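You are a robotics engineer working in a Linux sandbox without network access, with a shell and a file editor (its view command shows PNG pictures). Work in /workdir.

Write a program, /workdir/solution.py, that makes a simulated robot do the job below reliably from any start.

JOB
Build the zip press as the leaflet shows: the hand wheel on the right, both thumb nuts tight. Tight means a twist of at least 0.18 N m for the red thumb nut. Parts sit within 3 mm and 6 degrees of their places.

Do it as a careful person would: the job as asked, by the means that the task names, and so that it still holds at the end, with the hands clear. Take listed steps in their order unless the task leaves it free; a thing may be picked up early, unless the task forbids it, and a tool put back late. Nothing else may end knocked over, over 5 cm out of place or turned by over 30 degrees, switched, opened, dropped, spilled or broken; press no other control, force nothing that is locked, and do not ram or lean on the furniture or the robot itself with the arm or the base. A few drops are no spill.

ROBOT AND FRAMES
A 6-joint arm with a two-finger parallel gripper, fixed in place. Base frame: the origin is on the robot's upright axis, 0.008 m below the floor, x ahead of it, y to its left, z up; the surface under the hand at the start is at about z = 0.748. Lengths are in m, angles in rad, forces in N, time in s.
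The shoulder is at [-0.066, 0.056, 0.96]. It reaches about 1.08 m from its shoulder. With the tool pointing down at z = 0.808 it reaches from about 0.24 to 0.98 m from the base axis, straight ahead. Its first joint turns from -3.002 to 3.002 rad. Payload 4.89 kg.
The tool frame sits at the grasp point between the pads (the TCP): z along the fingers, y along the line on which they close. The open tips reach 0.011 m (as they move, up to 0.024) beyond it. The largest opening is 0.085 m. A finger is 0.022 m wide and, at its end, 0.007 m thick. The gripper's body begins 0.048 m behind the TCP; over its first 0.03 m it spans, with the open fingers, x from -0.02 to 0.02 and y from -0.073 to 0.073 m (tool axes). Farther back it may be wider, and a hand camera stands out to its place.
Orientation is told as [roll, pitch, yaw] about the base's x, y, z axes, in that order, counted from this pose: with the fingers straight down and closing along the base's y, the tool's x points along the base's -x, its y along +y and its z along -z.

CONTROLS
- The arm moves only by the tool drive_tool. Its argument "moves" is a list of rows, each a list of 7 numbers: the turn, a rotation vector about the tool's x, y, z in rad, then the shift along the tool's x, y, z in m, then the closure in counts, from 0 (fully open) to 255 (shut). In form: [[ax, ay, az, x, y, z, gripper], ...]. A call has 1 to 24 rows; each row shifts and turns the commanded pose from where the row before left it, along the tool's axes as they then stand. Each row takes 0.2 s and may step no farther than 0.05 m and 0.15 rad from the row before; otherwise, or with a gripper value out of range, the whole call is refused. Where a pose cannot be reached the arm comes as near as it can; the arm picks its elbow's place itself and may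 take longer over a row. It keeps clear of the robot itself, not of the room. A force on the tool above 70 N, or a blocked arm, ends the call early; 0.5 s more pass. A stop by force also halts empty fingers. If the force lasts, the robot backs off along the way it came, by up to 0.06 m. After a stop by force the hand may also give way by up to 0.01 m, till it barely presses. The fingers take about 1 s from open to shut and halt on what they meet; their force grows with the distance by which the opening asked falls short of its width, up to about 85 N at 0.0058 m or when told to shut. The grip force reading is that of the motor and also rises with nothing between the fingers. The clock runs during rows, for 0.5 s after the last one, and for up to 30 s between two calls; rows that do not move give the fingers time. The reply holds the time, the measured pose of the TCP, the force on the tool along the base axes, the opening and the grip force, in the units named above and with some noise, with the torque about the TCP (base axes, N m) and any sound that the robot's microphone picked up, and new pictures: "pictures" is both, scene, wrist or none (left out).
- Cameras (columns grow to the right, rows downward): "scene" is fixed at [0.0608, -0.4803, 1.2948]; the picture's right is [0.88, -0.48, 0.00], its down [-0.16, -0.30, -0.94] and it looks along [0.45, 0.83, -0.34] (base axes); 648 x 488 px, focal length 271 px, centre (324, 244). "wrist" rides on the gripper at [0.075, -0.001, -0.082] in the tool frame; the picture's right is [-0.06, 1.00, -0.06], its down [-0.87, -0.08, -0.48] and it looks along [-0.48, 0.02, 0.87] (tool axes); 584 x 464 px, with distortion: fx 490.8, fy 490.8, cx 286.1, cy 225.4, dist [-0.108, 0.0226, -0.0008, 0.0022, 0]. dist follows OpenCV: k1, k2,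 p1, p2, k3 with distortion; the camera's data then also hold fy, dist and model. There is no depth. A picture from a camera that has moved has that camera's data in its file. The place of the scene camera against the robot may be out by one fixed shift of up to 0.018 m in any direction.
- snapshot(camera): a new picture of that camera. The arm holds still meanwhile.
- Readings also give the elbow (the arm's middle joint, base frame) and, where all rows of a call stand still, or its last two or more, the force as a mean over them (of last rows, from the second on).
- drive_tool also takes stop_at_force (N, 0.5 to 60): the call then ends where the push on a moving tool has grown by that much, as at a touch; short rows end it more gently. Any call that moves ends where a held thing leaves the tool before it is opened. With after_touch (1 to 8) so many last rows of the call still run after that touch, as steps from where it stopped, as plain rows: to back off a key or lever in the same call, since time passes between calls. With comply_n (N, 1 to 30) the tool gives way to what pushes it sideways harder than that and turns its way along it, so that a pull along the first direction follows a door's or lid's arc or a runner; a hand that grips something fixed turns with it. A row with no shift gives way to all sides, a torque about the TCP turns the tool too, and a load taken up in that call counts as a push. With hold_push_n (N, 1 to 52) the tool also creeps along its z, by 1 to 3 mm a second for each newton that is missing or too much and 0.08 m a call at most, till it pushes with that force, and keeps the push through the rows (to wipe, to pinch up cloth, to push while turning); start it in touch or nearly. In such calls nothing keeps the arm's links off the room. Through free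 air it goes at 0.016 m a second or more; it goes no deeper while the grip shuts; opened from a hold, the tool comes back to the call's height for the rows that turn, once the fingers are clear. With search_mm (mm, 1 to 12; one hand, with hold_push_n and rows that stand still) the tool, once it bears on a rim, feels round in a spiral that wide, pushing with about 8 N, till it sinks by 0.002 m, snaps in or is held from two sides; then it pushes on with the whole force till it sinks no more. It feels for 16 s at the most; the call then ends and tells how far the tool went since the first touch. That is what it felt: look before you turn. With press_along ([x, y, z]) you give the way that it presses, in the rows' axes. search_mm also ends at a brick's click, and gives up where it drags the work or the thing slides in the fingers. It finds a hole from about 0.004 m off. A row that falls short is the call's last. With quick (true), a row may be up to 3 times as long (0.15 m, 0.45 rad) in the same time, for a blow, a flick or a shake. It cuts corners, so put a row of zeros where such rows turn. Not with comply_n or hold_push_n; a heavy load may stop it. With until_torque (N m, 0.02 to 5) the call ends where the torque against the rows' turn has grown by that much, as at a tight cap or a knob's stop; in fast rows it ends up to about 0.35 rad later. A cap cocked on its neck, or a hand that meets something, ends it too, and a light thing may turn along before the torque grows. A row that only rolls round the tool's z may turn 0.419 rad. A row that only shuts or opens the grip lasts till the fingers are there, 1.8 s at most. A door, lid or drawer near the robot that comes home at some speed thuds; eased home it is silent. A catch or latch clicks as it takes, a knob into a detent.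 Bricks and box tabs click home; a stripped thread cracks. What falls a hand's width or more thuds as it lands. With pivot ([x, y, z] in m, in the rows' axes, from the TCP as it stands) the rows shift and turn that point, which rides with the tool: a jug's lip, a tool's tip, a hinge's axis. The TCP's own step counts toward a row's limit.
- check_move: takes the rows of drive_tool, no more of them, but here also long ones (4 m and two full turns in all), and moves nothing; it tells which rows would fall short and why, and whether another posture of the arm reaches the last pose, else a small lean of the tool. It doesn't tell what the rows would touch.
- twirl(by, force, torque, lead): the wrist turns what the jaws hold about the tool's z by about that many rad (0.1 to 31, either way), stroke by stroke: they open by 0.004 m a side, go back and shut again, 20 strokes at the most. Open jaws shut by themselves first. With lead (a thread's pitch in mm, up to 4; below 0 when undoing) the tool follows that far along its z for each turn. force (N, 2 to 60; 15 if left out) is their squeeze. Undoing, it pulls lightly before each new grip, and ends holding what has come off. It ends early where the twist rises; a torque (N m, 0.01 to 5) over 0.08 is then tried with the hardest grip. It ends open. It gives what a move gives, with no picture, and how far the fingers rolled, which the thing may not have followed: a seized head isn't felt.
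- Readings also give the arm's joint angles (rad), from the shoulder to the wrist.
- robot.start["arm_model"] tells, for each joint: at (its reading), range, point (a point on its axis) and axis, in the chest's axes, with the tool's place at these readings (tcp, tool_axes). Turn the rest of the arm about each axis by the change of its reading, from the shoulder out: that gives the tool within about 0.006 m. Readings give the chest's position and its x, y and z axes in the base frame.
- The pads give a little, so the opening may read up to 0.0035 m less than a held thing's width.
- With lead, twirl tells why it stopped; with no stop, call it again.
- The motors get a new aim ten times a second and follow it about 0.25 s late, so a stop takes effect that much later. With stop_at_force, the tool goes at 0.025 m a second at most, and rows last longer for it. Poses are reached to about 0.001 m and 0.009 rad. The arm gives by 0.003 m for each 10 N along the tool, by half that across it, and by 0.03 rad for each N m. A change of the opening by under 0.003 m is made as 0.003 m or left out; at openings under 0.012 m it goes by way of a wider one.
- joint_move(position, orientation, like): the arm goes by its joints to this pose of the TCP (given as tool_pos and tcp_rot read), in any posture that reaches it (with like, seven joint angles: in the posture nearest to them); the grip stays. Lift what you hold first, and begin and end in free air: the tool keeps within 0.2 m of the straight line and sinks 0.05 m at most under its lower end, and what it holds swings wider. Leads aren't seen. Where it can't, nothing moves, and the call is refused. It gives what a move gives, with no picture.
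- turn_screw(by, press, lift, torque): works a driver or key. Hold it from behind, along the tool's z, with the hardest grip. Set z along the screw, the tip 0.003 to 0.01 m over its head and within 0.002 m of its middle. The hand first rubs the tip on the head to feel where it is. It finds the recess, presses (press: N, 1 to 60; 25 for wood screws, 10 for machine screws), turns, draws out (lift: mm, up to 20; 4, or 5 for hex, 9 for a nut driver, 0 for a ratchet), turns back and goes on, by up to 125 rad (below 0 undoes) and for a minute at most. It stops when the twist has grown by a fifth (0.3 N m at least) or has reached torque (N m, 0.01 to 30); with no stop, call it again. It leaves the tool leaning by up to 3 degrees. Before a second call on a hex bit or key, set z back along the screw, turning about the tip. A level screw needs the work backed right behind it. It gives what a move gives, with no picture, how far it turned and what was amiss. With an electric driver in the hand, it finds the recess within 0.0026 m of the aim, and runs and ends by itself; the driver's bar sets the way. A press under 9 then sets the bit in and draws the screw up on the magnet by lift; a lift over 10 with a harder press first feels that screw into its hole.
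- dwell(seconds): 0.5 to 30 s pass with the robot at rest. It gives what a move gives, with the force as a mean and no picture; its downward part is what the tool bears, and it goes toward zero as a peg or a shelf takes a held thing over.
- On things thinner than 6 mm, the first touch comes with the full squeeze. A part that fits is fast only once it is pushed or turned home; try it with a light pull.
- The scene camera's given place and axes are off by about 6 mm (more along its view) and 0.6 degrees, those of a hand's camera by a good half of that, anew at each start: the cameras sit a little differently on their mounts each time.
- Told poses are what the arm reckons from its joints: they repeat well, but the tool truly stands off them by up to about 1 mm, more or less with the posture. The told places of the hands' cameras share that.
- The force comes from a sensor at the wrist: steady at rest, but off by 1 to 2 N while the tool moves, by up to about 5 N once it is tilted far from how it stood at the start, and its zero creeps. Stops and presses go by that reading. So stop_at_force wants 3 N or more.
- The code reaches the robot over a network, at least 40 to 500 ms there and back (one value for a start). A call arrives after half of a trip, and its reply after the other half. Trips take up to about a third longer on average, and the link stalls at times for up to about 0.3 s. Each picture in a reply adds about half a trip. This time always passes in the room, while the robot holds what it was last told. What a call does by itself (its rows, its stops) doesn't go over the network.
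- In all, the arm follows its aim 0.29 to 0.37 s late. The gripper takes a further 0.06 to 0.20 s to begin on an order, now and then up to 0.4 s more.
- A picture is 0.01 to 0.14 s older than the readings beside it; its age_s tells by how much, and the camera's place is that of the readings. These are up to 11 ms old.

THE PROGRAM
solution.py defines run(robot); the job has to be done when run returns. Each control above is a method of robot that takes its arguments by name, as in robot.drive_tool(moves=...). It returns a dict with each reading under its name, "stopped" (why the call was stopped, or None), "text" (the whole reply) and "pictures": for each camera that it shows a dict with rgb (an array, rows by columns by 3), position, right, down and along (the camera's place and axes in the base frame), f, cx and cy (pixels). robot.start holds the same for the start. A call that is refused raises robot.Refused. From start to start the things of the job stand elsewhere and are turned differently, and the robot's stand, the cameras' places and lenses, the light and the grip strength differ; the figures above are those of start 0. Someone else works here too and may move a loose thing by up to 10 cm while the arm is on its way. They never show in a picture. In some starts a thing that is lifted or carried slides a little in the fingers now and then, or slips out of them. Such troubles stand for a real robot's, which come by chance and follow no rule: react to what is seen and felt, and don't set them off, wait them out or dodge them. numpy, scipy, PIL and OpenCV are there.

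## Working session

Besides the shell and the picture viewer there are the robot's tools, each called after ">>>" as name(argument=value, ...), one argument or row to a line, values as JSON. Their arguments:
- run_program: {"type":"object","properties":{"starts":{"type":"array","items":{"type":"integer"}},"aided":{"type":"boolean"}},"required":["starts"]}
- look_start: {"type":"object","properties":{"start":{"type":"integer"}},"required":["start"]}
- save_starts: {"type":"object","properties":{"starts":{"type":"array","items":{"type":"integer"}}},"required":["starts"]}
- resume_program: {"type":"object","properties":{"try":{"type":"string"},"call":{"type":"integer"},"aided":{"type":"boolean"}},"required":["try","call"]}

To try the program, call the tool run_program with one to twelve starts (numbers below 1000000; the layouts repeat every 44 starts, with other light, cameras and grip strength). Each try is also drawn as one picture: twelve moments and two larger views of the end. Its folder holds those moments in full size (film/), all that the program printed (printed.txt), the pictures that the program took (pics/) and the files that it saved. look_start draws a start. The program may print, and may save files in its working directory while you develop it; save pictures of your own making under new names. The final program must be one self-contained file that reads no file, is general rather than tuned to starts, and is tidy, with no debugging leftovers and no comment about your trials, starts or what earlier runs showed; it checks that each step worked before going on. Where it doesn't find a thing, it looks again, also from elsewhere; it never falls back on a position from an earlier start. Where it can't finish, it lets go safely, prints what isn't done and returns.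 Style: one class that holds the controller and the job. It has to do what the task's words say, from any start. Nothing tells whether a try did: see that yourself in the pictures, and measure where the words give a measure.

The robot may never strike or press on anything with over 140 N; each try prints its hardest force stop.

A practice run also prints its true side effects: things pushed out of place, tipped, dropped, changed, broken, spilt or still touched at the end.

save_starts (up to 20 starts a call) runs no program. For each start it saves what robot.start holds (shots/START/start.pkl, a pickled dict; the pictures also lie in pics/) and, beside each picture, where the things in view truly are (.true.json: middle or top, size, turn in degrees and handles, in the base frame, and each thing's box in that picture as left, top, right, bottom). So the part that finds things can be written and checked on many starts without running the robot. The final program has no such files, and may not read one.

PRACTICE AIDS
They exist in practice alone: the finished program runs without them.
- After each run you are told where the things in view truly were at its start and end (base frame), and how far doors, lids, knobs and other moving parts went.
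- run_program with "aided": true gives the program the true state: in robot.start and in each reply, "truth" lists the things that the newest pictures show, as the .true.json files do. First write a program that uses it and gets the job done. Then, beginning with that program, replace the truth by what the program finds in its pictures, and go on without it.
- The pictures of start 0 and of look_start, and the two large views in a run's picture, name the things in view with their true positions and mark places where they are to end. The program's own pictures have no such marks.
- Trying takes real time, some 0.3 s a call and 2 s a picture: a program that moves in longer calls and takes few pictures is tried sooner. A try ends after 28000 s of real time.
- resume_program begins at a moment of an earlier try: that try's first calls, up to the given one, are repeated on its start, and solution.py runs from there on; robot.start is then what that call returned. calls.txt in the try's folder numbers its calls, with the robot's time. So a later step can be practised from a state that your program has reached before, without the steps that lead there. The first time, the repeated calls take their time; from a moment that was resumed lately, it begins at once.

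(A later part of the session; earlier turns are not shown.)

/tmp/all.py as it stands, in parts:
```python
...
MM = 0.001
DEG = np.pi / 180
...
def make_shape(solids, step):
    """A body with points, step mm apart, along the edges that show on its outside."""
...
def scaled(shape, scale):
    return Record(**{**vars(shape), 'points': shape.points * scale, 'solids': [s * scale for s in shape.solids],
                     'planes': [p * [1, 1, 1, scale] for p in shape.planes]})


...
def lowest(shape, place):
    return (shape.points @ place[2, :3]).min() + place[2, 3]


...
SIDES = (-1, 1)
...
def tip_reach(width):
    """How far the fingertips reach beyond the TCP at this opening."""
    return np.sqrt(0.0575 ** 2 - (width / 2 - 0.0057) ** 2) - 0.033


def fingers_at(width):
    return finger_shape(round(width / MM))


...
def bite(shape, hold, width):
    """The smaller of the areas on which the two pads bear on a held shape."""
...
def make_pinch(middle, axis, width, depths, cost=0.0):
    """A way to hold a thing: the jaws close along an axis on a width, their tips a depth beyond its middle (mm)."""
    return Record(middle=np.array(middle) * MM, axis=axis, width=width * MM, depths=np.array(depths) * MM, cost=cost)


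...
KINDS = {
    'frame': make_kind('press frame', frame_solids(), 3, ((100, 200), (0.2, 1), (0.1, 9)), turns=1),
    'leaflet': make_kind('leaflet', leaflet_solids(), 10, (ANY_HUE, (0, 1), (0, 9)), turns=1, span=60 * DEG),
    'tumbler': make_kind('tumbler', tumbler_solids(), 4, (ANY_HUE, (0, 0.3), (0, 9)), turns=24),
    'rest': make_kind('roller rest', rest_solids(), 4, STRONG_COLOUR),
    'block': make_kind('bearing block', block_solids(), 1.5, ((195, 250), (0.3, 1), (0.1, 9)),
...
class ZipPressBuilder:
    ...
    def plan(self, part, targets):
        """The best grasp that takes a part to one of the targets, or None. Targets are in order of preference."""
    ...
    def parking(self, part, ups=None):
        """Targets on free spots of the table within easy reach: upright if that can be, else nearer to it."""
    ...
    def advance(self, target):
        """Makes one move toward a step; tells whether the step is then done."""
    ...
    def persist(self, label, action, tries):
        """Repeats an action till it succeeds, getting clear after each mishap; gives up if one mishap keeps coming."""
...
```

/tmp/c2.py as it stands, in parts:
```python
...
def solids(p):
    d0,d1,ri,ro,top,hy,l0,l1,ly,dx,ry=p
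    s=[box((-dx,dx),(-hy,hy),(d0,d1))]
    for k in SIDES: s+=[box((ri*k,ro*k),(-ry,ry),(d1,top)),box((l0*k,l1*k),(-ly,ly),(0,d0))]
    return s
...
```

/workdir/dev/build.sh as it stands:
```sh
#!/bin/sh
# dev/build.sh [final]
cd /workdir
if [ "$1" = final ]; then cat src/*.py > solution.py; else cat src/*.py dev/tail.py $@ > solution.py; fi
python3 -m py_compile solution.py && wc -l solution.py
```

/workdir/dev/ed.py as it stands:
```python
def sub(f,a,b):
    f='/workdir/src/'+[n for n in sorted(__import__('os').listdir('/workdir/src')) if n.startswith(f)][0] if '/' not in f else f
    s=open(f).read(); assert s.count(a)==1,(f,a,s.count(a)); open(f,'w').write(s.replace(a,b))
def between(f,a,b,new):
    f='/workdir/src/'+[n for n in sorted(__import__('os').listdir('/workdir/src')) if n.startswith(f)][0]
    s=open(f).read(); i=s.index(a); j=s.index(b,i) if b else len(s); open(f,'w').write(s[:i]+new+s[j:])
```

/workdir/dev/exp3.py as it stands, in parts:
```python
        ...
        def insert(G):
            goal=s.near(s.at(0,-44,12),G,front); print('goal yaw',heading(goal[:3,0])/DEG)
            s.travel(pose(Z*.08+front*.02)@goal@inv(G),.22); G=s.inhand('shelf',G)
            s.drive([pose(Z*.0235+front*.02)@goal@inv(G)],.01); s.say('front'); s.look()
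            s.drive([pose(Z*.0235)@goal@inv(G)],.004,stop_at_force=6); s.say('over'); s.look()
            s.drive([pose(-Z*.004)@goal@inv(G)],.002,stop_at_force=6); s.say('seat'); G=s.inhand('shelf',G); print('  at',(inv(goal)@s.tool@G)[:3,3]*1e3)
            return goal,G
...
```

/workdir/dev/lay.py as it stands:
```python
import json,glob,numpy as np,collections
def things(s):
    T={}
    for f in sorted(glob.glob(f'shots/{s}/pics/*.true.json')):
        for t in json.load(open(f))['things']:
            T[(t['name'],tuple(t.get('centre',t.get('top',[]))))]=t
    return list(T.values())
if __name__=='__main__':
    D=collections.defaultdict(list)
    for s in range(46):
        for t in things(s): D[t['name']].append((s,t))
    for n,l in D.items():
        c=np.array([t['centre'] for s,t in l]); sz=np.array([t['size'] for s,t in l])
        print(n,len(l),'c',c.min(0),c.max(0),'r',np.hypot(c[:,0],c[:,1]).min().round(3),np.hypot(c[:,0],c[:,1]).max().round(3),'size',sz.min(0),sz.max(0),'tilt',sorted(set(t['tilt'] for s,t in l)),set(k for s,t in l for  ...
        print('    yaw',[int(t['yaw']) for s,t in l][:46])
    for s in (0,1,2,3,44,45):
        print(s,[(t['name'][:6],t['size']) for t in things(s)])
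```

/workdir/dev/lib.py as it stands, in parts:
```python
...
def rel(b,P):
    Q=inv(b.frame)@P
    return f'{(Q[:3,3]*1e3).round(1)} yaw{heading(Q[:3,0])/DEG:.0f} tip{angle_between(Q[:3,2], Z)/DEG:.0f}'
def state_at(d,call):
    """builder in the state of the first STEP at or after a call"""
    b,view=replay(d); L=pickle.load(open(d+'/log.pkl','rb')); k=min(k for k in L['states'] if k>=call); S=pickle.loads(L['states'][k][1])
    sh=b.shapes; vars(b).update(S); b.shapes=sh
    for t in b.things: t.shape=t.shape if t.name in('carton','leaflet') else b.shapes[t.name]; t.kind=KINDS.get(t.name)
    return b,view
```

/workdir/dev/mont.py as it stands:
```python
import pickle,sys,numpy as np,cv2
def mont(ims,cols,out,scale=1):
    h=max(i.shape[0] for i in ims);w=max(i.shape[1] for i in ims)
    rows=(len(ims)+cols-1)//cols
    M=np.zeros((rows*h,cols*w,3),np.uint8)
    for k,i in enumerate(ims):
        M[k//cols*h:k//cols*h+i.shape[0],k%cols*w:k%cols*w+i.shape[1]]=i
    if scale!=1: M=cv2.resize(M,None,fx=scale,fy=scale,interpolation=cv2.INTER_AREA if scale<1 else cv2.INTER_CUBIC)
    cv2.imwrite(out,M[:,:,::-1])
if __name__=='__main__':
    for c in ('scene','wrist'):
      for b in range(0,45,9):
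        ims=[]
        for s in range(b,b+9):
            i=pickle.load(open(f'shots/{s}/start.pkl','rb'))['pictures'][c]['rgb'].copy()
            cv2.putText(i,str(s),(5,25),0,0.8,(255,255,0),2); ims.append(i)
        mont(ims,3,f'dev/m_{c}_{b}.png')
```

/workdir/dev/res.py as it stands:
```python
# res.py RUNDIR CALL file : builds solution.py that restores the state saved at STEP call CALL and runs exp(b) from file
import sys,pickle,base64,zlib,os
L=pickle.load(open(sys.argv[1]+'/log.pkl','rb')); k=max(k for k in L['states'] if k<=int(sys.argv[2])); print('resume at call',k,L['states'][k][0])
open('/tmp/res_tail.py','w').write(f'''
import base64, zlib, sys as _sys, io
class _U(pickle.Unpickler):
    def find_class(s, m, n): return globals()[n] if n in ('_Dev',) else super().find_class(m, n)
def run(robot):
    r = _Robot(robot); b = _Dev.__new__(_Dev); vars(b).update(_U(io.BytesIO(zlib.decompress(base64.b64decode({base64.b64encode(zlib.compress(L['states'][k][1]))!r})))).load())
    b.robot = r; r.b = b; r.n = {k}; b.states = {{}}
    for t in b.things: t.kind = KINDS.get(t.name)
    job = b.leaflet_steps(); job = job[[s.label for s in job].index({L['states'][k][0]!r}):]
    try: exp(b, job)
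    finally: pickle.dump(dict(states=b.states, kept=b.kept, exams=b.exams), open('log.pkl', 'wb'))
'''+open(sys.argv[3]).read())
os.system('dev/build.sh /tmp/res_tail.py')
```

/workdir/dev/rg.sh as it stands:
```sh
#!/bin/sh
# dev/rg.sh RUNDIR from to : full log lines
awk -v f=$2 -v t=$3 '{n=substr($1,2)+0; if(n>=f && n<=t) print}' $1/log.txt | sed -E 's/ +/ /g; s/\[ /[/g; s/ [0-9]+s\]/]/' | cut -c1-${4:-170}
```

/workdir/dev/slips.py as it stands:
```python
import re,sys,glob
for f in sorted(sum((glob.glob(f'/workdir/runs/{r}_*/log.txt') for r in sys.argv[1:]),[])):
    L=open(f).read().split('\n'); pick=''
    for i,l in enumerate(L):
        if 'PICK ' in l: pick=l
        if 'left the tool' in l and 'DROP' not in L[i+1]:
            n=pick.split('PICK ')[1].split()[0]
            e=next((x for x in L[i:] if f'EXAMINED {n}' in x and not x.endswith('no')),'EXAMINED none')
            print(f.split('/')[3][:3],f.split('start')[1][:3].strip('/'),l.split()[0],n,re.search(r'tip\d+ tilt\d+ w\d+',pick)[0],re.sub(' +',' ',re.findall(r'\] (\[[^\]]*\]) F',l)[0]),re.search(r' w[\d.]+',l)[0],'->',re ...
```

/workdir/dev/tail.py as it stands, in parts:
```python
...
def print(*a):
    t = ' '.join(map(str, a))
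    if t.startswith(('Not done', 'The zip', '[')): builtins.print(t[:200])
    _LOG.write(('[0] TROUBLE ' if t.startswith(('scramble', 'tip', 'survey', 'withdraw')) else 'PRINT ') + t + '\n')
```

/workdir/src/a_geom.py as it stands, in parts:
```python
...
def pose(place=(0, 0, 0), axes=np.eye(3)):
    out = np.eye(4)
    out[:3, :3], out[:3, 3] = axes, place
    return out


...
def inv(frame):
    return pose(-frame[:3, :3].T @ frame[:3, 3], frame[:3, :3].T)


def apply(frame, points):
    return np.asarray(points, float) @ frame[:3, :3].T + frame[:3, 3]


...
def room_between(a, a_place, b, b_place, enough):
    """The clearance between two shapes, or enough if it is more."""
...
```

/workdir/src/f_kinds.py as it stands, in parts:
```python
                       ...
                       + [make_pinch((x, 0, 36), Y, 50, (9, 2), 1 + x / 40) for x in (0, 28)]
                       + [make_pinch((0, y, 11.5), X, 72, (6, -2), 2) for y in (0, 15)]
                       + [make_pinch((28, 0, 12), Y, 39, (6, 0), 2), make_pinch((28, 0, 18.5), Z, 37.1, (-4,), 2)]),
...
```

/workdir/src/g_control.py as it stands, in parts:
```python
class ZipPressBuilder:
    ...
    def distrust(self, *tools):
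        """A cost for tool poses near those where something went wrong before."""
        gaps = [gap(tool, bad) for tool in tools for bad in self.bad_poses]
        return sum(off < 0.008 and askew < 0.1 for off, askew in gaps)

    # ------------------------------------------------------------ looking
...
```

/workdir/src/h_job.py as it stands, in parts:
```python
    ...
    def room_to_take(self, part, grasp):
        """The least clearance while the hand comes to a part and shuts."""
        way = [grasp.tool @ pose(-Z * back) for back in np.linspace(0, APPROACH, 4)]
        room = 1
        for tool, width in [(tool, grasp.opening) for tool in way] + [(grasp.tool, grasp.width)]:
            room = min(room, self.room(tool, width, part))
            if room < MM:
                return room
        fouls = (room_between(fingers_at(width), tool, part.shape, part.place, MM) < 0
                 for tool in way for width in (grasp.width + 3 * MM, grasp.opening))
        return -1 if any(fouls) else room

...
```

View /workdir/dev/m.png

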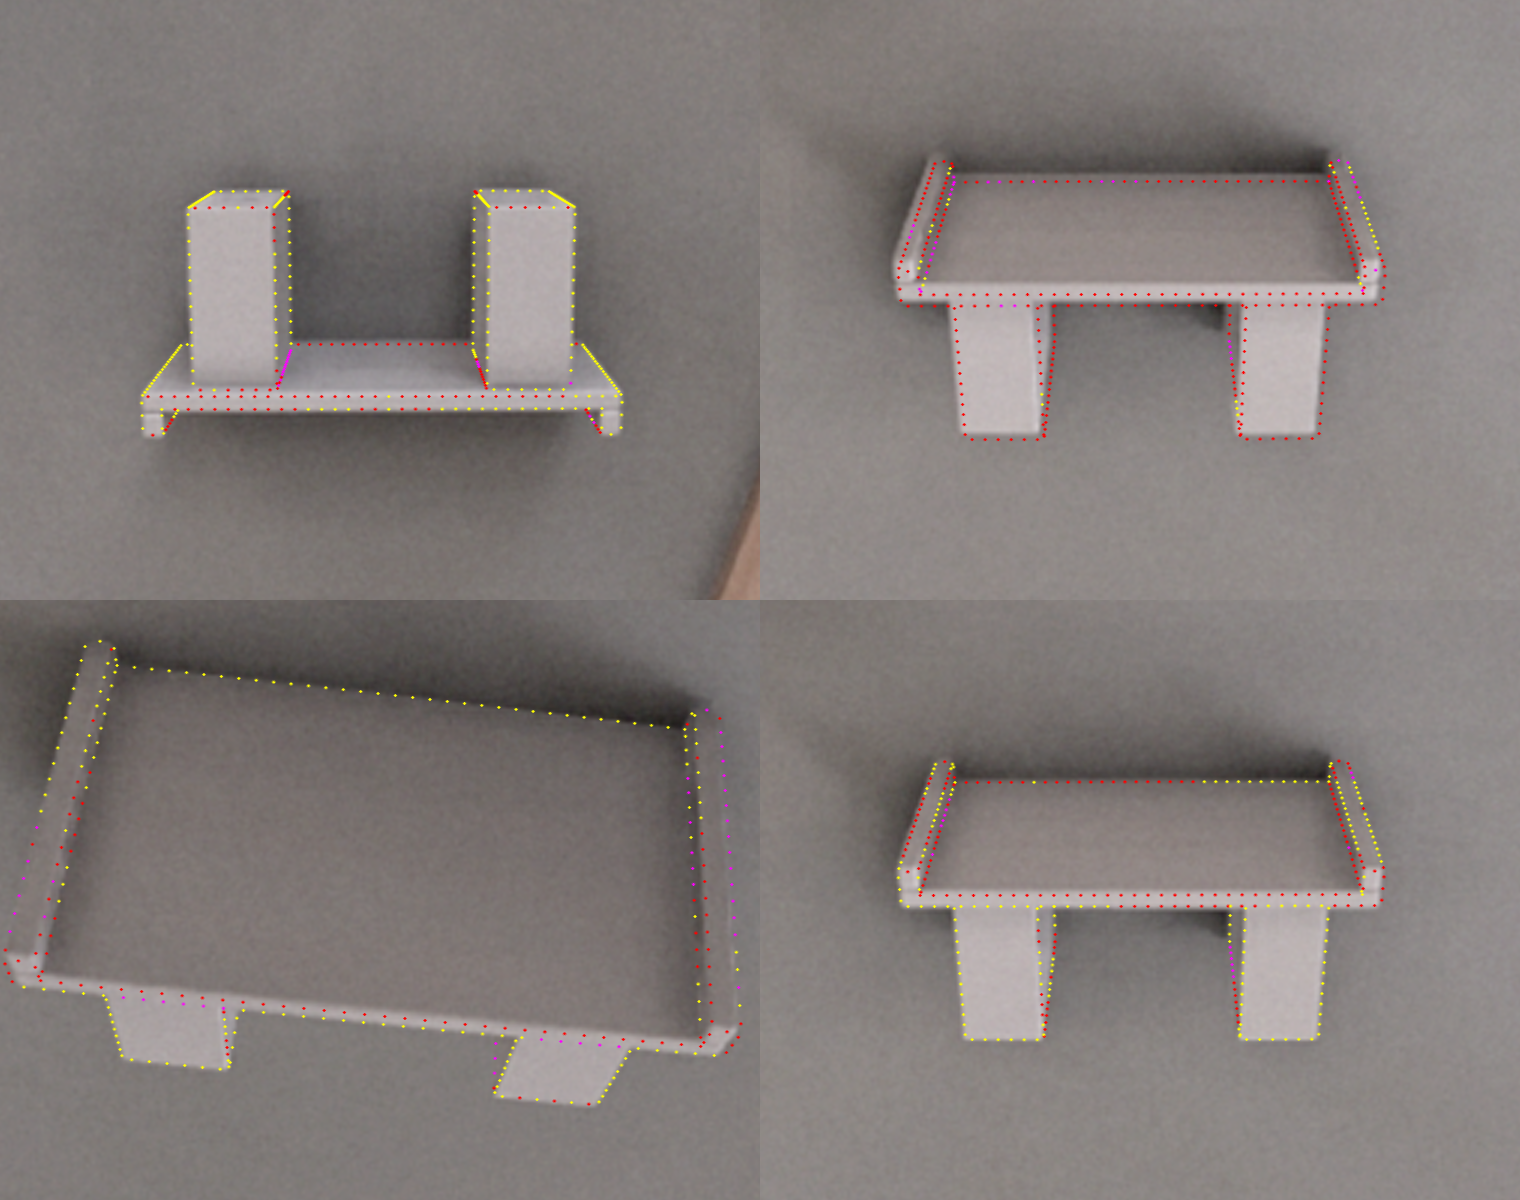

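```bash
cd /workdir && cat src/b_shapes.py | sed -n '1,400p' | grep -n "" | sed -n '1,260p' | cut -d: -f2-
```

```text
SIDES = (-1, 1)
PLATE_TOP, POST_TOP, STUD_TOP, PIN_TOP = 12, 84, 98, 30
POST_X, POST_Y, PIN_Y = 60, 17.4, -44
BLOCK_HEIGHT, AXLE_IN_BLOCK, AXLE_ON_REST = 30, 24, 31
BRIDGE_UNDER, BRIDGE_TOP, NUT_HEIGHT = 11.5, 19.5, 16
SHELF_DECK, SHELF_TOP, RAIL_X = 37.1, 42.1, 43.15


def frame_solids():
    """The press frame: its origin lies on the table under the rollers' middle, x to the right, y to the back."""
    solids = [np.vstack([box((-85, 85), (-75, 35), (1, 11)), box((-84, 84), (-74, 34), (0, PLATE_TOP))])]
    for side in SIDES:
        solids += [box((85 * side, 107 * side), (-67, -43), (0, 4)),
                   lathe([(4.8, 4), (4.8, 7)], (97 * side, -55), 16),
                   lathe([(2.6, PLATE_TOP), (2.6, 27), (1.4, PIN_TOP)], (28 * side, PIN_Y), 16),
                   lathe([(3, POST_TOP), (3, 95.5), (1.8, STUD_TOP)], (POST_X * side, -POST_Y * side), 16)]
        for row in SIDES:
            post = np.vstack([box((-7, 7), (-7, 7), (PLATE_TOP, 82)), box((-5.5, 5.5), (-5.5, 5.5), [POST_TOP])])
            solids.append(post + [POST_X * side, POST_Y * row, 0])
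    return solids


def block_solids():
    solids = [box((-10.4, 10.4), (-10, 10), (0, 19))]
    for row in SIDES:
        solids.append(np.vstack([box((-10.4, 10.4), (5.4 * row, 10 * row), (19, 28)),
                                 box((-10.4, 10.4), (6.6 * row, 10 * row), [BLOCK_HEIGHT])]))
        solids += [box((7.4 * side, 10.4 * side), (10 * row, 14.5 * row), (0, BLOCK_HEIGHT)) for side in SIDES]
    return solids


def roller_solids(wheel):
    solids = [spindle([(13.2, -48.4), (14.7, -46.9), (14.7, 46.9), (13.2, 48.4)]),
              spindle([(4.3, -74), (5, -73.3)] + ([(5, 88)] if wheel else [(5, 73.3), (4.3, 74)]), 16)]
    return solids + [spindle([(20, 88), (22, 90), (22, 100), (20, 102)])] * wheel


def rest_solids():
    solids = [box((-75, 75), (-25, 25), (0, 6))]
    for side in SIDES:
        solids.append(box((54 * side, 66 * side), (-14.5, 14.5), (6, 26)))
        solids += [box((54 * side, 66 * side), (6 * row, 14.5 * row), (26, 34)) for row in SIDES]
    return solids


def bridge_solids():
    """The holes are drawn as very flat discs."""
    solids = [box((-75, 75), (-25, 25), (BRIDGE_UNDER, BRIDGE_TOP))]
    for side in SIDES:
        solids += [lathe([(3.7, 19), (3.7, BRIDGE_TOP + 0.15)], (POST_X * side, -POST_Y * side), 16),
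                   box((54 * side, 66 * side), (-9, 9), (0, BRIDGE_UNDER))]
    return solids


def nut_solids():
    return [lathe([(13, 6), (13, 15), (12.2, NUT_HEIGHT)]), lathe([(7.5, 0), (7.5, 6)], sides=16),
            lathe([(3.2, 15), (3.2, NUT_HEIGHT + 0.15)], sides=16)]


def shelf_solids():
    solids = [box((-45, 45), (-25, 25), (34.7, SHELF_DECK))]
    for side in SIDES:
        solids += [box((41.3 * side, 45 * side), (-25, 25), (SHELF_DECK, SHELF_TOP)),
                   box((20 * side, 36 * side), (-19.5, 19.5), (0, 34.7))]
    return solids


def leaflet_solids():
    """The folded card, with the origin in the middle of its front foot."""
    return [np.vstack([box((-210, 210), (0, 150), [0]), box((-210, 210), [153], [265])])]


def tumbler_solids():
    return [lathe([(31, 0), (39.5, 92)])]


def tip_reach(width):
    """How far the fingertips reach beyond the TCP at this opening."""
    return np.sqrt(0.0575 ** 2 - (width / 2 - 0.0057) ** 2) - 0.033


def fingers_at(width):
    return finger_shape(round(width / MM))


@lru_cache
def finger_shape(width):
    """Pads, finger bodies, linkages and palm in the tool frame, for an opening in mm."""
    half, tip = width / 2, tip_reach(width * MM) / MM
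    parts = [box((-11, 11), (half, half + 7), (tip - 38, tip)),
             np.vstack([box((-7.5, 7.5), (half + 5, half + 10), [tip - 6]),
                        box((-7.5, 7.5), (half + 5, half + 12.5), (tip - 10, tip - 40))]),
             np.vstack([box((-13.5, 13.5), (half + 7, half + 16), [tip - 37]),
                        box((-13.5, 13.5), (half + 7, half + 32), (tip - 44, tip - 56)),
                        box((-13.5, 13.5), (42, 70 - (42.5 - half) * 0.25), (-62, -90))]),
             np.vstack([box((-19.5, 19.5), (half + 1, half + 14), (tip - 38.5, tip - 50)),
                        box((-19.5, 19.5), (7, 20), [-80])])]
    palm = box((-20, 20), (-20, 20), (-48, -78))
    return make_shape([palm] + [part * [1, side, 1] for part in parts for side in SIDES], 4)


def bite(shape, hold, width):
    """The smaller of the areas on which the two pads bear on a held shape."""
    areas = []
    for side in SIDES:
        pad = box(np.arange(-10, 11, 2), [side * (width / 2 / MM - 0.5)], tip_reach(width) / MM - np.arange(1, 38, 2))
        areas.append(np.sum(distance(shape, apply(inv(hold), pad * MM)) < 0) * (2 * MM) ** 2)
    return min(areas)


@lru_cache
def hand_shape():
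    """The wrist, the camera on its stalk and the housing opposite it, in the tool frame."""
    return make_shape([lathe([(34, -72), (42, -85), (42, -185)], sides=12), lathe([(55, -185), (55, -300)], sides=12),
                       box((62, 102), (-17, 17), (-74, -114)), box((35, 70), (-8, 8), (-90, -110)),
                       box((-60, -35), (-19, 19), (-82, -135))], 12)
```

```bash
cd /workdir && cat src/a_geom.py | sed -n '/^def make_shape/,$p'; cat > /tmp/t3.py <<'E'
import sys; sys.path.insert(0,'dev')
from lib import *
b,view=state_at('runs/025_start76',380)
t=[t for t in b.things if t.name=='shelf'][0]
g=b.plan(t,b.parking(t)); print(g.cost,g.width,g.opening,rel(b,g.tool)); print((inv(g.tool)@t.place).round(4))
for back in np.arange(0,.056,.005):
    tool=g.tool@pose(-Z*back)
    print(round(back*1e3),[round(room_between(fingers_at(w),tool,t.shape,t.place,.01)*1e3,1) for w in (g.opening,g.width+.003)])
P=apply(inv(g.tool)@t.place,t.shape.solids[0]); print((P*1e3).round(1), tip_reach(g.opening))
E
python3 /tmp/t3.py
```

```text
def make_shape(solids, step):
    """A body with points, step mm apart, along the edges that show on its outside."""
    body, rows = make_body(solids), []
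    for solid in body.solids:
        hull = ConvexHull(solid)
        for face, neighbours in enumerate(hull.neighbors):
            for corner, other in enumerate(neighbours):
                n1, n2 = hull.equations[face, :3], hull.equations[other, :3]
                if other > face and n1 @ n2 < 0.9999:
                    a, b = solid[np.delete(hull.simplices[face], corner)]
                    count = max(1, round(norm(b - a) / (step * MM)))
                    rows += [(a + (b - a) * (k + 0.5) / count, b - a, n1, n2) for k in range(count)]
    points, along, n1, n2 = np.array(rows).transpose(1, 0, 2)
    cosine = (n1 * n2).sum(1, keepdims=True)
    first, second, outer = (distance(body, points + 0.05 * MM * way) < 0 for way in
                            (n1 - unit(n2 - cosine * n1), n2 - unit(n1 - cosine * n2), n1 + n2))
    keep = (~first & ~second & ~outer) | (outer & (first != second))
    return Record(**vars(body), points=points[keep], along=unit(along[keep]), n1=n1[keep], n2=n2[keep],
                  sharp=cosine[keep, 0] < 0.9)


def scaled(shape, scale):
    return Record(**{**vars(shape), 'points': shape.points * scale, 'solids': [s * scale for s in shape.solids],
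                     'planes': [p * [1, 1, 1, scale] for p in shape.planes]})


def centre(shape, place):
    return apply(place, (shape.points.min(0) + shape.points.max(0)) / 2)


def lowest(shape, place):
    return (shape.points @ place[2, :3]).min() + place[2, 3]


def standing(shape, up):
    """The pose in which a shape stands at height 0 with a direction of its own pointing up."""
    axis = np.cross(up, Z)
    turn = turned(unit(axis if norm(axis) else X) * angle_between(np.array(up), Z))
    return pose(-Z * lowest(shape, turn)) @ turn


def overhang(shape, place, proper):
    """How far a shape stands out of the space that it would fill in its proper pose."""
    return distance(shape, apply(inv(proper) @ place, shape.points)).max()


def room_between(a, a_place, b, b_place, enough):
    """The clearance between two shapes, or enough if it is more."""
    for shape, other, relative in ((a, b, inv(b_place) @ a_place), (b, a, inv(a_place) @ b_place)):
        points, corners = apply(relative, shape.points), np.vstack(other.solids)
        points = points[np.all((points > corners.min(0) - enough) & (points < corners.max(0) + enough), axis=1)]
        if len(points):
            enough = min(enough, distance(other, points).min())
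    return enough
8.929954402396756 0.0680886313333901 0.0800886313333901 [ 175.2 -233.8   50.9] yaw-41 tip152
[[ 0.    -0.593  0.805 -0.   ]
 [-1.    -0.     0.     0.   ]
 [ 0.    -0.805 -0.593  0.037]
 [ 0.     0.     0.     1.   ]]
0 [np.float64(1.1), np.float64(1.1)]
5 [np.float64(1.1), np.float64(1.0)]
10 [np.float64(1.1), np.float64(1.1)]
15 [np.float64(0.8), np.float64(1.1)]
20 [np.float64(3.8), np.float64(2.0)]
25 [np.float64(6.7), np.float64(5.1)]
30 [10.0, np.float64(8.0)]
35 [10.0, 10.0]
40 [10.0, 10.0]
45 [10.0, 10.0]
50 [10.0, 10.0]
55 [10.0, 10.0]
[[ 40.1  42.6  36.4]
 [ 41.9  42.6  35. ]
 [ 12.1  42.6  -1.7]
 [ 13.9  42.6  -3. ]
 [ 40.1 -42.6  36.4]
 [ 41.9 -42.6  35. ]
 [ 12.1 -42.6  -1.7]
 [ 13.9 -42.6  -3. ]] 0.013116352646175361
```

```bash
cd /workdir && dev/rg.sh runs/025_start76 257 290 260; sed -n '262,268p' runs/025_start76/calls.txt;  dev/rg.sh runs/025_start76 76 100 200
```

```text
[257 p83] match shelf 0.61 v1 g16 [356.9 59.5 -0. ] yaw47 tip0
[257 p83] PICK shelf [356.9 59.5 -0. ] yaw47 tip0 tilt0 w3/15 cost0.2 -> final [0. -41.6 11.3] yaw-0 tip0
[259 p84] match shelf 0.59 v1 g1 [357. 59. 0.] yaw47 tip0 moved [0.1 -0.5 0. ]
[260 p84] drive12 [6] [336. 24.2 61. ] F[0.1 -0.9 0.3] w15.7 g0 
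[261 p84] drive1 [] [336. 24.2 60.9] F[-0.2 -0.9 0.3] w3.6 g73 
[262 p85] hold 0.73 w0.1 at [-8. -40.8 59.9] d[1.5 -0. -0.8] [-0.5 0. -0.3]
[263 p85] drive2 [20] [335.7 24.1 68.2] F[-0.3 -0.4 -0.7] w3.6 g73 
[266 p85] drive3 [] [-41.2 -67.8 108.1] F[-0.1 -0.3 -0.2] w0.0 g62 ['stopped in row 3: the held thing left the tool; the commanded pose is now the measured one']
[266 p85] TROUBLE the feed shelf isn't in the fingers
[267 p85] drive10 [20] [-41.5 -68.4 153.7] F[0.4 -0.5 -0.2] w0.0 g61 
[267 p85] STEP feed shelf
[267 p85] SEEK shelf
[273 p88] EXAMINE shelf [29.2 1.5 44.3] yaw-90 tip75
[280 p91] match shelf 0.09 v3 g1 [14.7 22.6 32.9] yaw-136 tip75 moved [-1.4 0.3 -0. ]
[280 p91] EXAMINED shelf no
[280 p91] EXAMINE shelf [48.3 1.4 44.3] yaw-89 tip75
[287 p94] match shelf 0.06 v3 g1 [8.7 15.7 32.9] yaw-136 tip75 moved [0.2 -0.5 -0. ]
[287 p94] EXAMINED shelf no
262 1007.2 s snapshot
263 1009.0 s drive_tool
264 1017.9 s drive_tool
265 1023.8 s drive_tool
266 1025.3 s drive_tool
267 1028.3 s drive_tool
268 1033.8 s drive_tool
[76 p30] match silver 0.79 v1 g8 [272.8 -62. 29.3] yaw23 tip0
[76 p30] PICK silver [272.8 -62. 29.3] yaw23 tip0 tilt0 w28/40 cost0.3 -> final [0. 0. 34.] yaw-0 tip0
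[78 p31] match silver 0.76 v1 g1 [272.9 -62. 29.3] yaw23 tip0 moved [0. 0. 0.]
[79 p31] drive12 [6] [276.9 -59.7 44.7] F[-0.2 0.3 0. ] w40.0 g0 
[80 p31] drive1 [] [276.9 -59.7 44.7] F[-0.2 0.3 -0.4] w27.2 g30 
[81 p32] hold 0.81 w-0.6 at [4.9 -0.6 15. ] d[1.1 -0.6 -0.4] [-0. 0. -0.]
[82 p32] drive2 [20] [276.4 -59.8 51.6] F[0.3 0.3 -3.3] w27.2 g30 
[83 p32] drive24 [] [235.8 -76.9 97.4] F[0.4 -0.3 -0.4] w22.4 g0 ['stopped in row 5: the held thing left the tool; the commanded pose is now the measured one']
[83 p32] TROUBLE the drive roller isn't in the fingers
[84 p32] drive12 [20] [235.6 -76.9 153.8] F[-0.1 -0.2 -0.3] w22.4 g0 
[84 p32] STEP drive roller
[84 p32] SEEK silver
[90 p35] match silver 0.72 v3 g8 [273.1 -60.2 29.3] yaw19 tip0
[90 p35] EXAMINE silver [273.1 -60.2 29.3] yaw19 tip0
[97 p38] match rest 0.11 v3 g1 [271.3 -62.6 -0. ] yaw22 tip0 moved [-1.5 -0.6 0. ]
[97 p38] match shelf 0.77 v3 g1 [354.8 56.7 -0. ] yaw47 tip0 moved [0.1 -0.3 0. ]
[97 p38] match silver 0.43 v3 g8 [268.4 -61.5 29.3] yaw19 tip0
[97 p38] match silver 0.35 v3 g8 [255.1 -66.2 29.3] yaw19 tip0
[97 p38] match silver 0.49 v3 g8 [272.2 -60.4 27.5] yaw19 tip3
[97 p38] match silver 0.78 v3 g4 [272.9 -60. 29.2] yaw19 tip166
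[97 p38] EXAMINED silver [272.9 -60. 29.2] yaw19 tip0
[99 p39] match silver 0.81 v1 g8 [272.6 -60. 29.3] yaw19 tip0
[99 p39] PICK silver [272.6 -60. 29.3] yaw19 tip0 tilt0 w28/40 cost0.3 -> final [0. 0. 34.] yaw-0 tip0
```

```bash
cd /workdir; grep -n "SQUEEZE\|set_jaws(" old/src_v2/*.py old/src_v5/*.py | cut -c1-170; for r in 013 014 017 018; do python3 dev/slips.py $r; done; cat dev/x_one.py
```

```text
old/src_v2/g_control.py:111:    def set_jaws(self, opening):
old/src_v2/h_job.py:117:        self.set_jaws(0)
old/src_v2/h_job.py:132:        self.set_jaws(min(opening, FULL_OPENING))
old/src_v5/f_kinds.py:59:FULL_OPENING, SQUEEZE = 0.085, 0.005
old/src_v5/g_control.py:88:        if part and ('left the tool' in self.reply['text'] or self.width < max(self.held_width - SQUEEZE, 0) + 1.3 * MM):
old/src_v5/g_control.py:122:    def set_jaws(self, opening):
old/src_v5/h_job.py:143:        self.set_jaws(grasp.width - SQUEEZE)
old/src_v5/h_job.py:155:        self.set_jaws(min(opening, FULL_OPENING))
old/src_v5/h_job.py:190:            if stops == 2 or left < -5 * PITCH or self.width < self.held_width - SQUEEZE:
old/src_v5/h_job.py:216:                self.set_jaws(0)
014 46 [192 nut tip0 tilt0 w25 [-83.3 74.9 151. ]  w0.0 ->  none
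017 46 [79 nut tip0 tilt0 w25 [-225.2 132.7 51.9]  w0.0 ->   [-201.5 171.1 15.6] yaw45 tip180
017 46 [141 shelf tip0 tilt20 w48 [ 181.5 -109.5 82. ]  w27.6 ->   [103.3 -48.6 19. ] yaw84 tip82
017 46 [205 shelf tip82 tilt0 w69 [ 281.3 -153.8 66.9]  w0.0 ->  none
017 46 [650 nut tip0 tilt0 w25 [ 80.4 -80.2 106.8]  w0.0 ->   [ 98.1 -107.6 5.3] yaw65 tip47
017 49 [121 shelf tip0 tilt0 w4 [347. 73. 181.8]  w0.0 ->   [389.8 70.8 19.8] yaw166 tip83
017 49 [141 shelf tip83 tilt0 w69 [270.2 10.3 55.2]  w39.3 ->   [187.7 11.8 0. ] yaw108 tip0
017 49 [535 nut tip90 tilt0 w25 [-139.3 120.3 155.5]  w0.0 ->   [-116.7 93.8 15.5] yaw92 tip180
017 49 [596 nut tip47 tilt0 w25 [-138.6 106.1 154.8]  w0.0 ->   [-30.4 221.3 5.3] yaw175 tip47
017 50 [48 nut tip0 tilt35 w25 [ 117.1 -128.6 65. ]  w0.0 ->   [360.1 -77.8 12.6] yaw-25 tip90
017 50 [101 nut tip90 tilt35 w25 [ 149.7 -153.1 46.2]  w0.0 ->   [ 135.6 -154.7 15.7] yaw54 tip180
017 50 [193 nut tip180 tilt0 w25 [ -72. -144. 77.3]  w0.0 ->   [-113. -150. 15.7] yaw50 tip180
017 50 [230 shelf tip0 tilt20 w49 [-186.1 -87.6 80.9]  w3.2 ->   [-152.9 82.6 40.9] yaw69 tip180
017 50 [294 shelf tip75 tilt55 w38 [-186.8 -204.9 150.1]  w5.7 ->   [-171.6 -228.4 19.1] yaw-49 tip82
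017 50 [316 shelf tip82 tilt45 w70 [-183. -231.3 82.4]  w57.2 ->   [-266.9 -214.2 40.9] yaw122 tip180
017 50 [341 block tip90 tilt45 w28 [223.8 36.1 53.9]  w0.0 ->   [223.3 44.7 10.1] yaw-25 tip90
017 50 [447 block tip0 tilt0 w20 [-11.2 51.4 91.9]  w0.0 ->   [-51.7 78.4 -0. ] yaw6 tip0
017 51 [199 block tip0 tilt5 w21 [140. 113.3 100.5]  w0.0 ->   [177.7 137.7 10.4] yaw-43 tip90
017 51 [309 block tip0 tilt0 w21 [-107.6 59.8 124.7]  w0.0 ->   [-116.4 96.6 -0. ] yaw16 tip0
018 60 [224 shelf tip0 tilt0 w4 [-41.3 -70.5 155. ]  w0.0 ->  none
018 63 [83 silver tip0 tilt0 w30 [153.2 -27.3 141.8]  w25.3 ->   [189. -37.8 48. ] yaw-11 tip11
018 65 [209 nut tip0 tilt28 w26 [ -9.3 -141.5 60.7]  w20.5 ->  none
018 67 [193 nut tip0 tilt0 w26 [-30.7 -55.2 138.9]  w20.5 ->   [-51.5 -64. 11.8] yaw40 tip0
018 67 [260 shelf tip0 tilt0 w4 [-42.3 -53.1 77.5]  w0.0 ->   [ -0.5 -43.2 11.8] yaw0 tip0
SQUEEZE = 0.005
def exp(b, job):
    try: b.advance(job[0])
    except RuntimeError as e:
        print('[', e)
        p = [t for t in b.things if t.place is None and t.last is not None][0]; print('[ lost at', _rel(b, p.last))
        for k in range(4): b.robot.snapshot(camera='scene')
        b.recover(); print('[ found', b.seek(p) and _rel(b, p.place))
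def _check(self):
    part = self.held
    if part and 'left the tool' in self.reply['text']:
        part.last, self.held = self.tool @ self.hold, None
        self.reset_aim()
        raise RuntimeError(f"the {part.kind.label} isn't in the fingers")
_Dev.check_load = _checkTraceback (most recent call last):
  File "/workdir/dev/slips.py", line 9, in <module>
    print(f.split('/')[3][:3],f.split('start')[1][:3].strip('/'),l.split()[0],n,re.search(r'tip\d+ tilt\d+ w\d+',pick)[0],re.sub(' +',' ',re.findall(r'\] (\[[^\]]*\]) F',l)[0]),re.search(r' w[\d.]+',l)[0],'->',re.sub(' +',' ',e.split('EXAMINED')[1]).replace(n,''))
                                                                                                                                          ~~~~~~~~~~~~~~~~~~~~~~~~~~~~~~~~~~^^^
IndexError: list index out of range
```

```bash
cd /workdir
python3 - <<'E'
import sys; sys.path.insert(0,'dev')
from ed import *
sub('h', """        fouls = (room_between(fingers_at(width), tool, part.shape, part.place, MM) < 0
                 for tool in way for width in (grasp.width + 3 * MM, grasp.opening))
""", """        fouls = (room_between(fingers_at(width), tool @ pose(X * side * 2 * MM), part.shape, part.place, MM) < 0
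                 for tool, side, width in product(way, SIDES, (grasp.width + 3 * MM, grasp.opening)))
""")
sub('g', """        return sum(off < 0.008 and askew < 0.1 for off, askew in gaps)
""", """        return sum(off < 0.008 and askew < 0.1 for off, askew in gaps) ** 3
""")
sub('f', """[make_pinch((0, y, 11.5), X, 72, (6, -2), 2) for y in (0, 15)]""", """[make_pinch((0, y, z), X, 72, (6, 0), 2) for y, z in ((0, 11.5), (15, 11.5), (18.5, 10.5))]""")
E
cat dev/t_right.py; (python3 dev/t_right.py 0 shelf nut & python3 dev/t_right.py 34 shelf block; wait) 2>&1 | cut -c1-250
```

```text
# kinematic test of righting: t_right.py layout name
import sys; sys.path.insert(0,'dev')
from t_plan import *
s=int(sys.argv[1]); rng=np.random.default_rng(s)
for name in sys.argv[2:]:
  for k,up in enumerate(KINDS[name].ups):
    if k==0: continue
    b=world(s); parts=[t for t in b.things if t.name==name]; p=parts[0]
    while True:
        pl=b.frame@pose((rng.uniform(-.3,.3),rng.uniform(-.2,.17),0),rot(Z*rng.uniform(0,7)))@standing(p.shape,up)
        if b.room_for(p.shape,pl,.01,p)>.001 and b.is_vacant(p,pl): break
    p.place=pl; t=time.time(); log=f'{s} {name} {rel(b,pl)}:'
    for i in range(6):
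        g=b.plan(p,b.parking(p))
        if g is None: log+=' NONE'; break
        log+=f' [w{g.width/b.scale*1e3:.0f} {angle_between(g.tool[:3,2],-Z)/DEG:.0f}/{angle_between((g.target.place@inv(g.hold))[:3,2],-Z)/DEG:.0f} c{g.cost-12*g.target.rank:.0f}>r{g.target.rank}]'; p.place=g.target.place
        if g.target.rank==0: break
    print(log,f'cpu{time.time()-t:.0f}',flush=True)
34 shelf [-297.6  122.7   32.3] yaw97 tip75: [w50 20/55 c4>r0] cpu0
0 shelf [-290.1  100.9   34.5] yaw6 tip75: [w50 28/47 c5>r0] cpu1
0 shelf [64.  69.9 19.5] yaw-142 tip82: [w72 35/47 c8>r0] cpu4
0 shelf [261.  101.9  41.7] yaw1 tip180: [w72 45/53 c7>r2] [w72 35/47 c8>r0] cpu8
0 nut [-120.2  -43.6    5.4] yaw11 tip47: [w26 0/47 c2>r0] cpu2
0 nut [288.5  53.7  12.8] yaw-99 tip90: [w26 0/43 c2>r1] [w26 0/47 c3>r0] cpu11
0 nut [ -8.5 129.1  16. ] yaw15 tip180: [w26 55/35 c9>r2] [w26 35/55 c7>r0] cpu35
34 shelf [228.4 132.9  18.3] yaw-151 tip82: [w72 45/53 c8>r3] [w39 55/50 c8>r1] [w50 20/55 c4>r0] cpu212
34 shelf [278.5 137.2  39. ] yaw-88 tip180: [w39 0/0 c4>r3] [w39 55/50 c8>r1] [w50 20/55 c4>r0] cpu273
34 block [299.7 137.    9.6] yaw47 tip90: [w29 35/55 c6>r0] cpu1
34 block [-67.4 142.3  13.4] yaw37 tip90: [w30 45/45 c7>r1] [w29 35/55 c5>r0] cpu3
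34 block [-112.8   48.4   27.8] yaw-108 tip180: [w29 45/45 c6>r1] [w29 35/55 c5>r0] cpu8
```

```bash
cd /workdir && cat > /tmp/t4.py <<'E'
import sys; sys.path.insert(0,'dev')
from lib import *
base=make_shape(KINDS['shelf'].solids,2.5)
for sc in (.92,.96,1.02):
  sh=scaled(base,sc)
  for a in (54,47,37):   # tilt at put-down
    out=[]
    for y in (15,17,18.5,20,22):
      for z in (10,11,12,13,14):
        w=.072*sc; along=np.array([0,-np.sin(a*DEG),-np.cos(a*DEG)])
        T=pose(np.array([0,y,z])*MM*sc,np.c_[np.cross(X,along),X,along])@pose(-Z*tip_reach(w))
        tab=min(lowest(fingers_at(ww),T) for ww in (w,w+.008))
        bt=bite(sh,inv(T),w)*1e6
        if tab<.0016 or bt<30: continue
        m=0
        for s in np.arange(0,6,.5):
            if any(room_between(fingers_at(ww),T@pose((sd*s*MM,0,-bk)),sh,np.eye(4),MM)<0 for ww in (w+.003,min(w+.012,.085)) for sd in SIDES for bk in np.linspace(0,.055,4)): break
            m=s
        if m>=2: out.append(f'({y},{z}) m{m} t{tab*1e3:.1f} b{bt:.0f}')
    print(sc,a,'; '.join(out))
E
python3 /tmp/t4.py
```

```text
0.92 54 (18.5,12) m2.0 t2.1 b56; (20,12) m3.0 t2.1 b36; (20,13) m2.0 t3.0 b36
0.92 47 
0.92 37 
0.96 54 (17,11) m2.5 t1.6 b80; (17,12) m2.0 t2.6 b80; (18.5,11) m3.5 t1.6 b56; (18.5,12) m2.5 t2.6 b56; (18.5,13) m2.0 t3.6 b56; (20,11) m4.5 t1.6 b36; (20,12) m3.5 t2.6 b36; (20,13) m3.0 t3.6 b36; (20,14) m2.0 t4.5 b36
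0.96 47 (20,11) m2.0 t2.5 b48
0.96 37 
1.02 54 (15,11) m2.5 t2.2 b128; (17,11) m3.5 t2.2 b84; (17,12) m2.5 t3.3 b84; (17,13) m2.0 t4.3 b84; (18.5,11) m4.5 t2.2 b60; (18.5,12) m3.5 t3.3 b60; (18.5,13) m3.0 t4.3 b60; (18.5,14) m2.0 t5.3 b60; (20,11) m5.5 t2.2 b36; (20,12) m4.5 t3.3 b36; (20,13) m3.5 t4.3 b36; (20,14) m3.0 t5.3 b36
1.02 47 (18.5,10) m2.5 t2.1 b72; (18.5,11) m2.0 t3.1 b72; (20,10) m3.5 t2.1 b48; (20,11) m3.0 t3.1 b48; (20,12) m2.0 t4.1 b48
1.02 37 
```

```bash
cd /workdir && python3 - <<'E'
import sys; sys.path.insert(0,'dev')
from ed import *
sub('f', """[make_pinch((0, y, z), X, 72, (6, 0), 2) for y, z in ((0, 11.5), (15, 11.5), (18.5, 10.5))]""", """[make_pinch((0, y, 11.5), X, 72, (6, -2), 2) for y in (0, 15)]
                       + [make_pinch((0, 19.5, 11.8), X, 72, (0,), 2)]""")
E
(python3 dev/t_right.py 8 shelf & python3 dev/t_right.py 34 shelf; wait) 2>&1 | cut -c1-250
cat > dev/x_rest.py <<'E'
def exp(b, job):
    while job and b.persist(job[0].label, lambda: b.advance(job[0]), 24): job.pop(0)
    b.persist('withdrawing', b.withdraw, 3); print('[ left', [j.label for j in job])
E
python3 dev/res.py runs/025_start76 373 dev/x_rest.py
```

```text
34 shelf [-297.6  122.7   32.3] yaw97 tip75: [w50 20/55 c4>r0] cpu0
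8 shelf [ -12.6 -110.7   33.2] yaw103 tip75: [w50 20/55 c4>r0] cpu0
8 shelf [-189.2 -128.3   18.8] yaw-34 tip82: [w72 28/54 c6>r0] cpu1
34 shelf [228.4 132.9  18.3] yaw-151 tip82: [w72 0/0 c4>r2] [w72 28/54 c5>r0] cpu2
34 shelf [278.5 137.2  39. ] yaw-88 tip180: [w72 45/53 c8>r2] [w72 28/54 c5>r0] cpu3
8 shelf [-209.9  -62.6   40.2] yaw114 tip180: [w39 55/50 c8>r1] [w50 20/55 c4>r0] cpu5
1656 solution.py
resume at call 373 feed shelf
```

>>> resume_program(
  try="025_start76",
  call=373,
)

```text
start 76: the program ran to its end; ended at 1480 s after 35 calls; force stops 0; side effects: none; picture: runs/026_start76/film.png
truly, at the start (base frame, m): blue bearing block middle [0.697, 0.488, 0.747], turned -119.0 degrees; blue bearing block middle [0.45, 0.625, 0.747], turned 64.0 degrees; blue bearing block middle [0.328, 0.514, 0.747], turned 70.0 degrees; silver drive roller middle [0.678, 0.19, 0.762], turned -25.0 degrees; orange rubber roller middle [0.36, 0.63, 0.762], turned -77.0 degrees; yellow bridge plate middle [0.502, 0.304, 0.742], turned -175.0 degrees; white feed shelf middle [0.809, 0.213, 0.753], turned 178.0 degrees; red thumb nut middle [0.439, 0.739, 0.74], turned -72.0 degrees; red thumb nut middle [0.51, 0.672, 0.74], turned 22.0 degrees; tumbler middle [0.291, 0.325, 0.778], turned -43.0 degrees; wooden roller rest middle [0.361, 0.63, 0.748], turned -77.0 degrees
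truly, at the end (base frame, m): blue bearing block middle [0.496, 0.485, 0.758], turned -49.0 degrees; blue bearing block middle [0.571, 0.4, 0.758], turned 131.0 degrees; silver drive roller middle [0.543, 0.432, 0.766], turned -49.0 degrees; orange rubber roller middle [0.534, 0.442, 0.795], turned 131.0 degrees; yellow bridge plate middle [0.534, 0.442, 0.81], turned 131.0 degrees; white feed shelf middle [0.502, 0.415, 0.764], turned 131.0 degrees; red thumb nut middle [0.558, 0.389, 0.827], turned -48.0 degrees; red thumb nut middle [0.508, 0.496, 0.827], turned 59.0 degrees; tumbler middle [0.291, 0.325, 0.778], turned -43.0 degrees; wooden roller rest middle [0.666, 0.199, 0.748], turned -30.0 degrees; wooden roller rest middle [0.361, 0.63, 0.748], turned -77.0 degrees; leaflet middle [0.763, 0.696, 0.87], turned -50.0 degrees
[ left []
```

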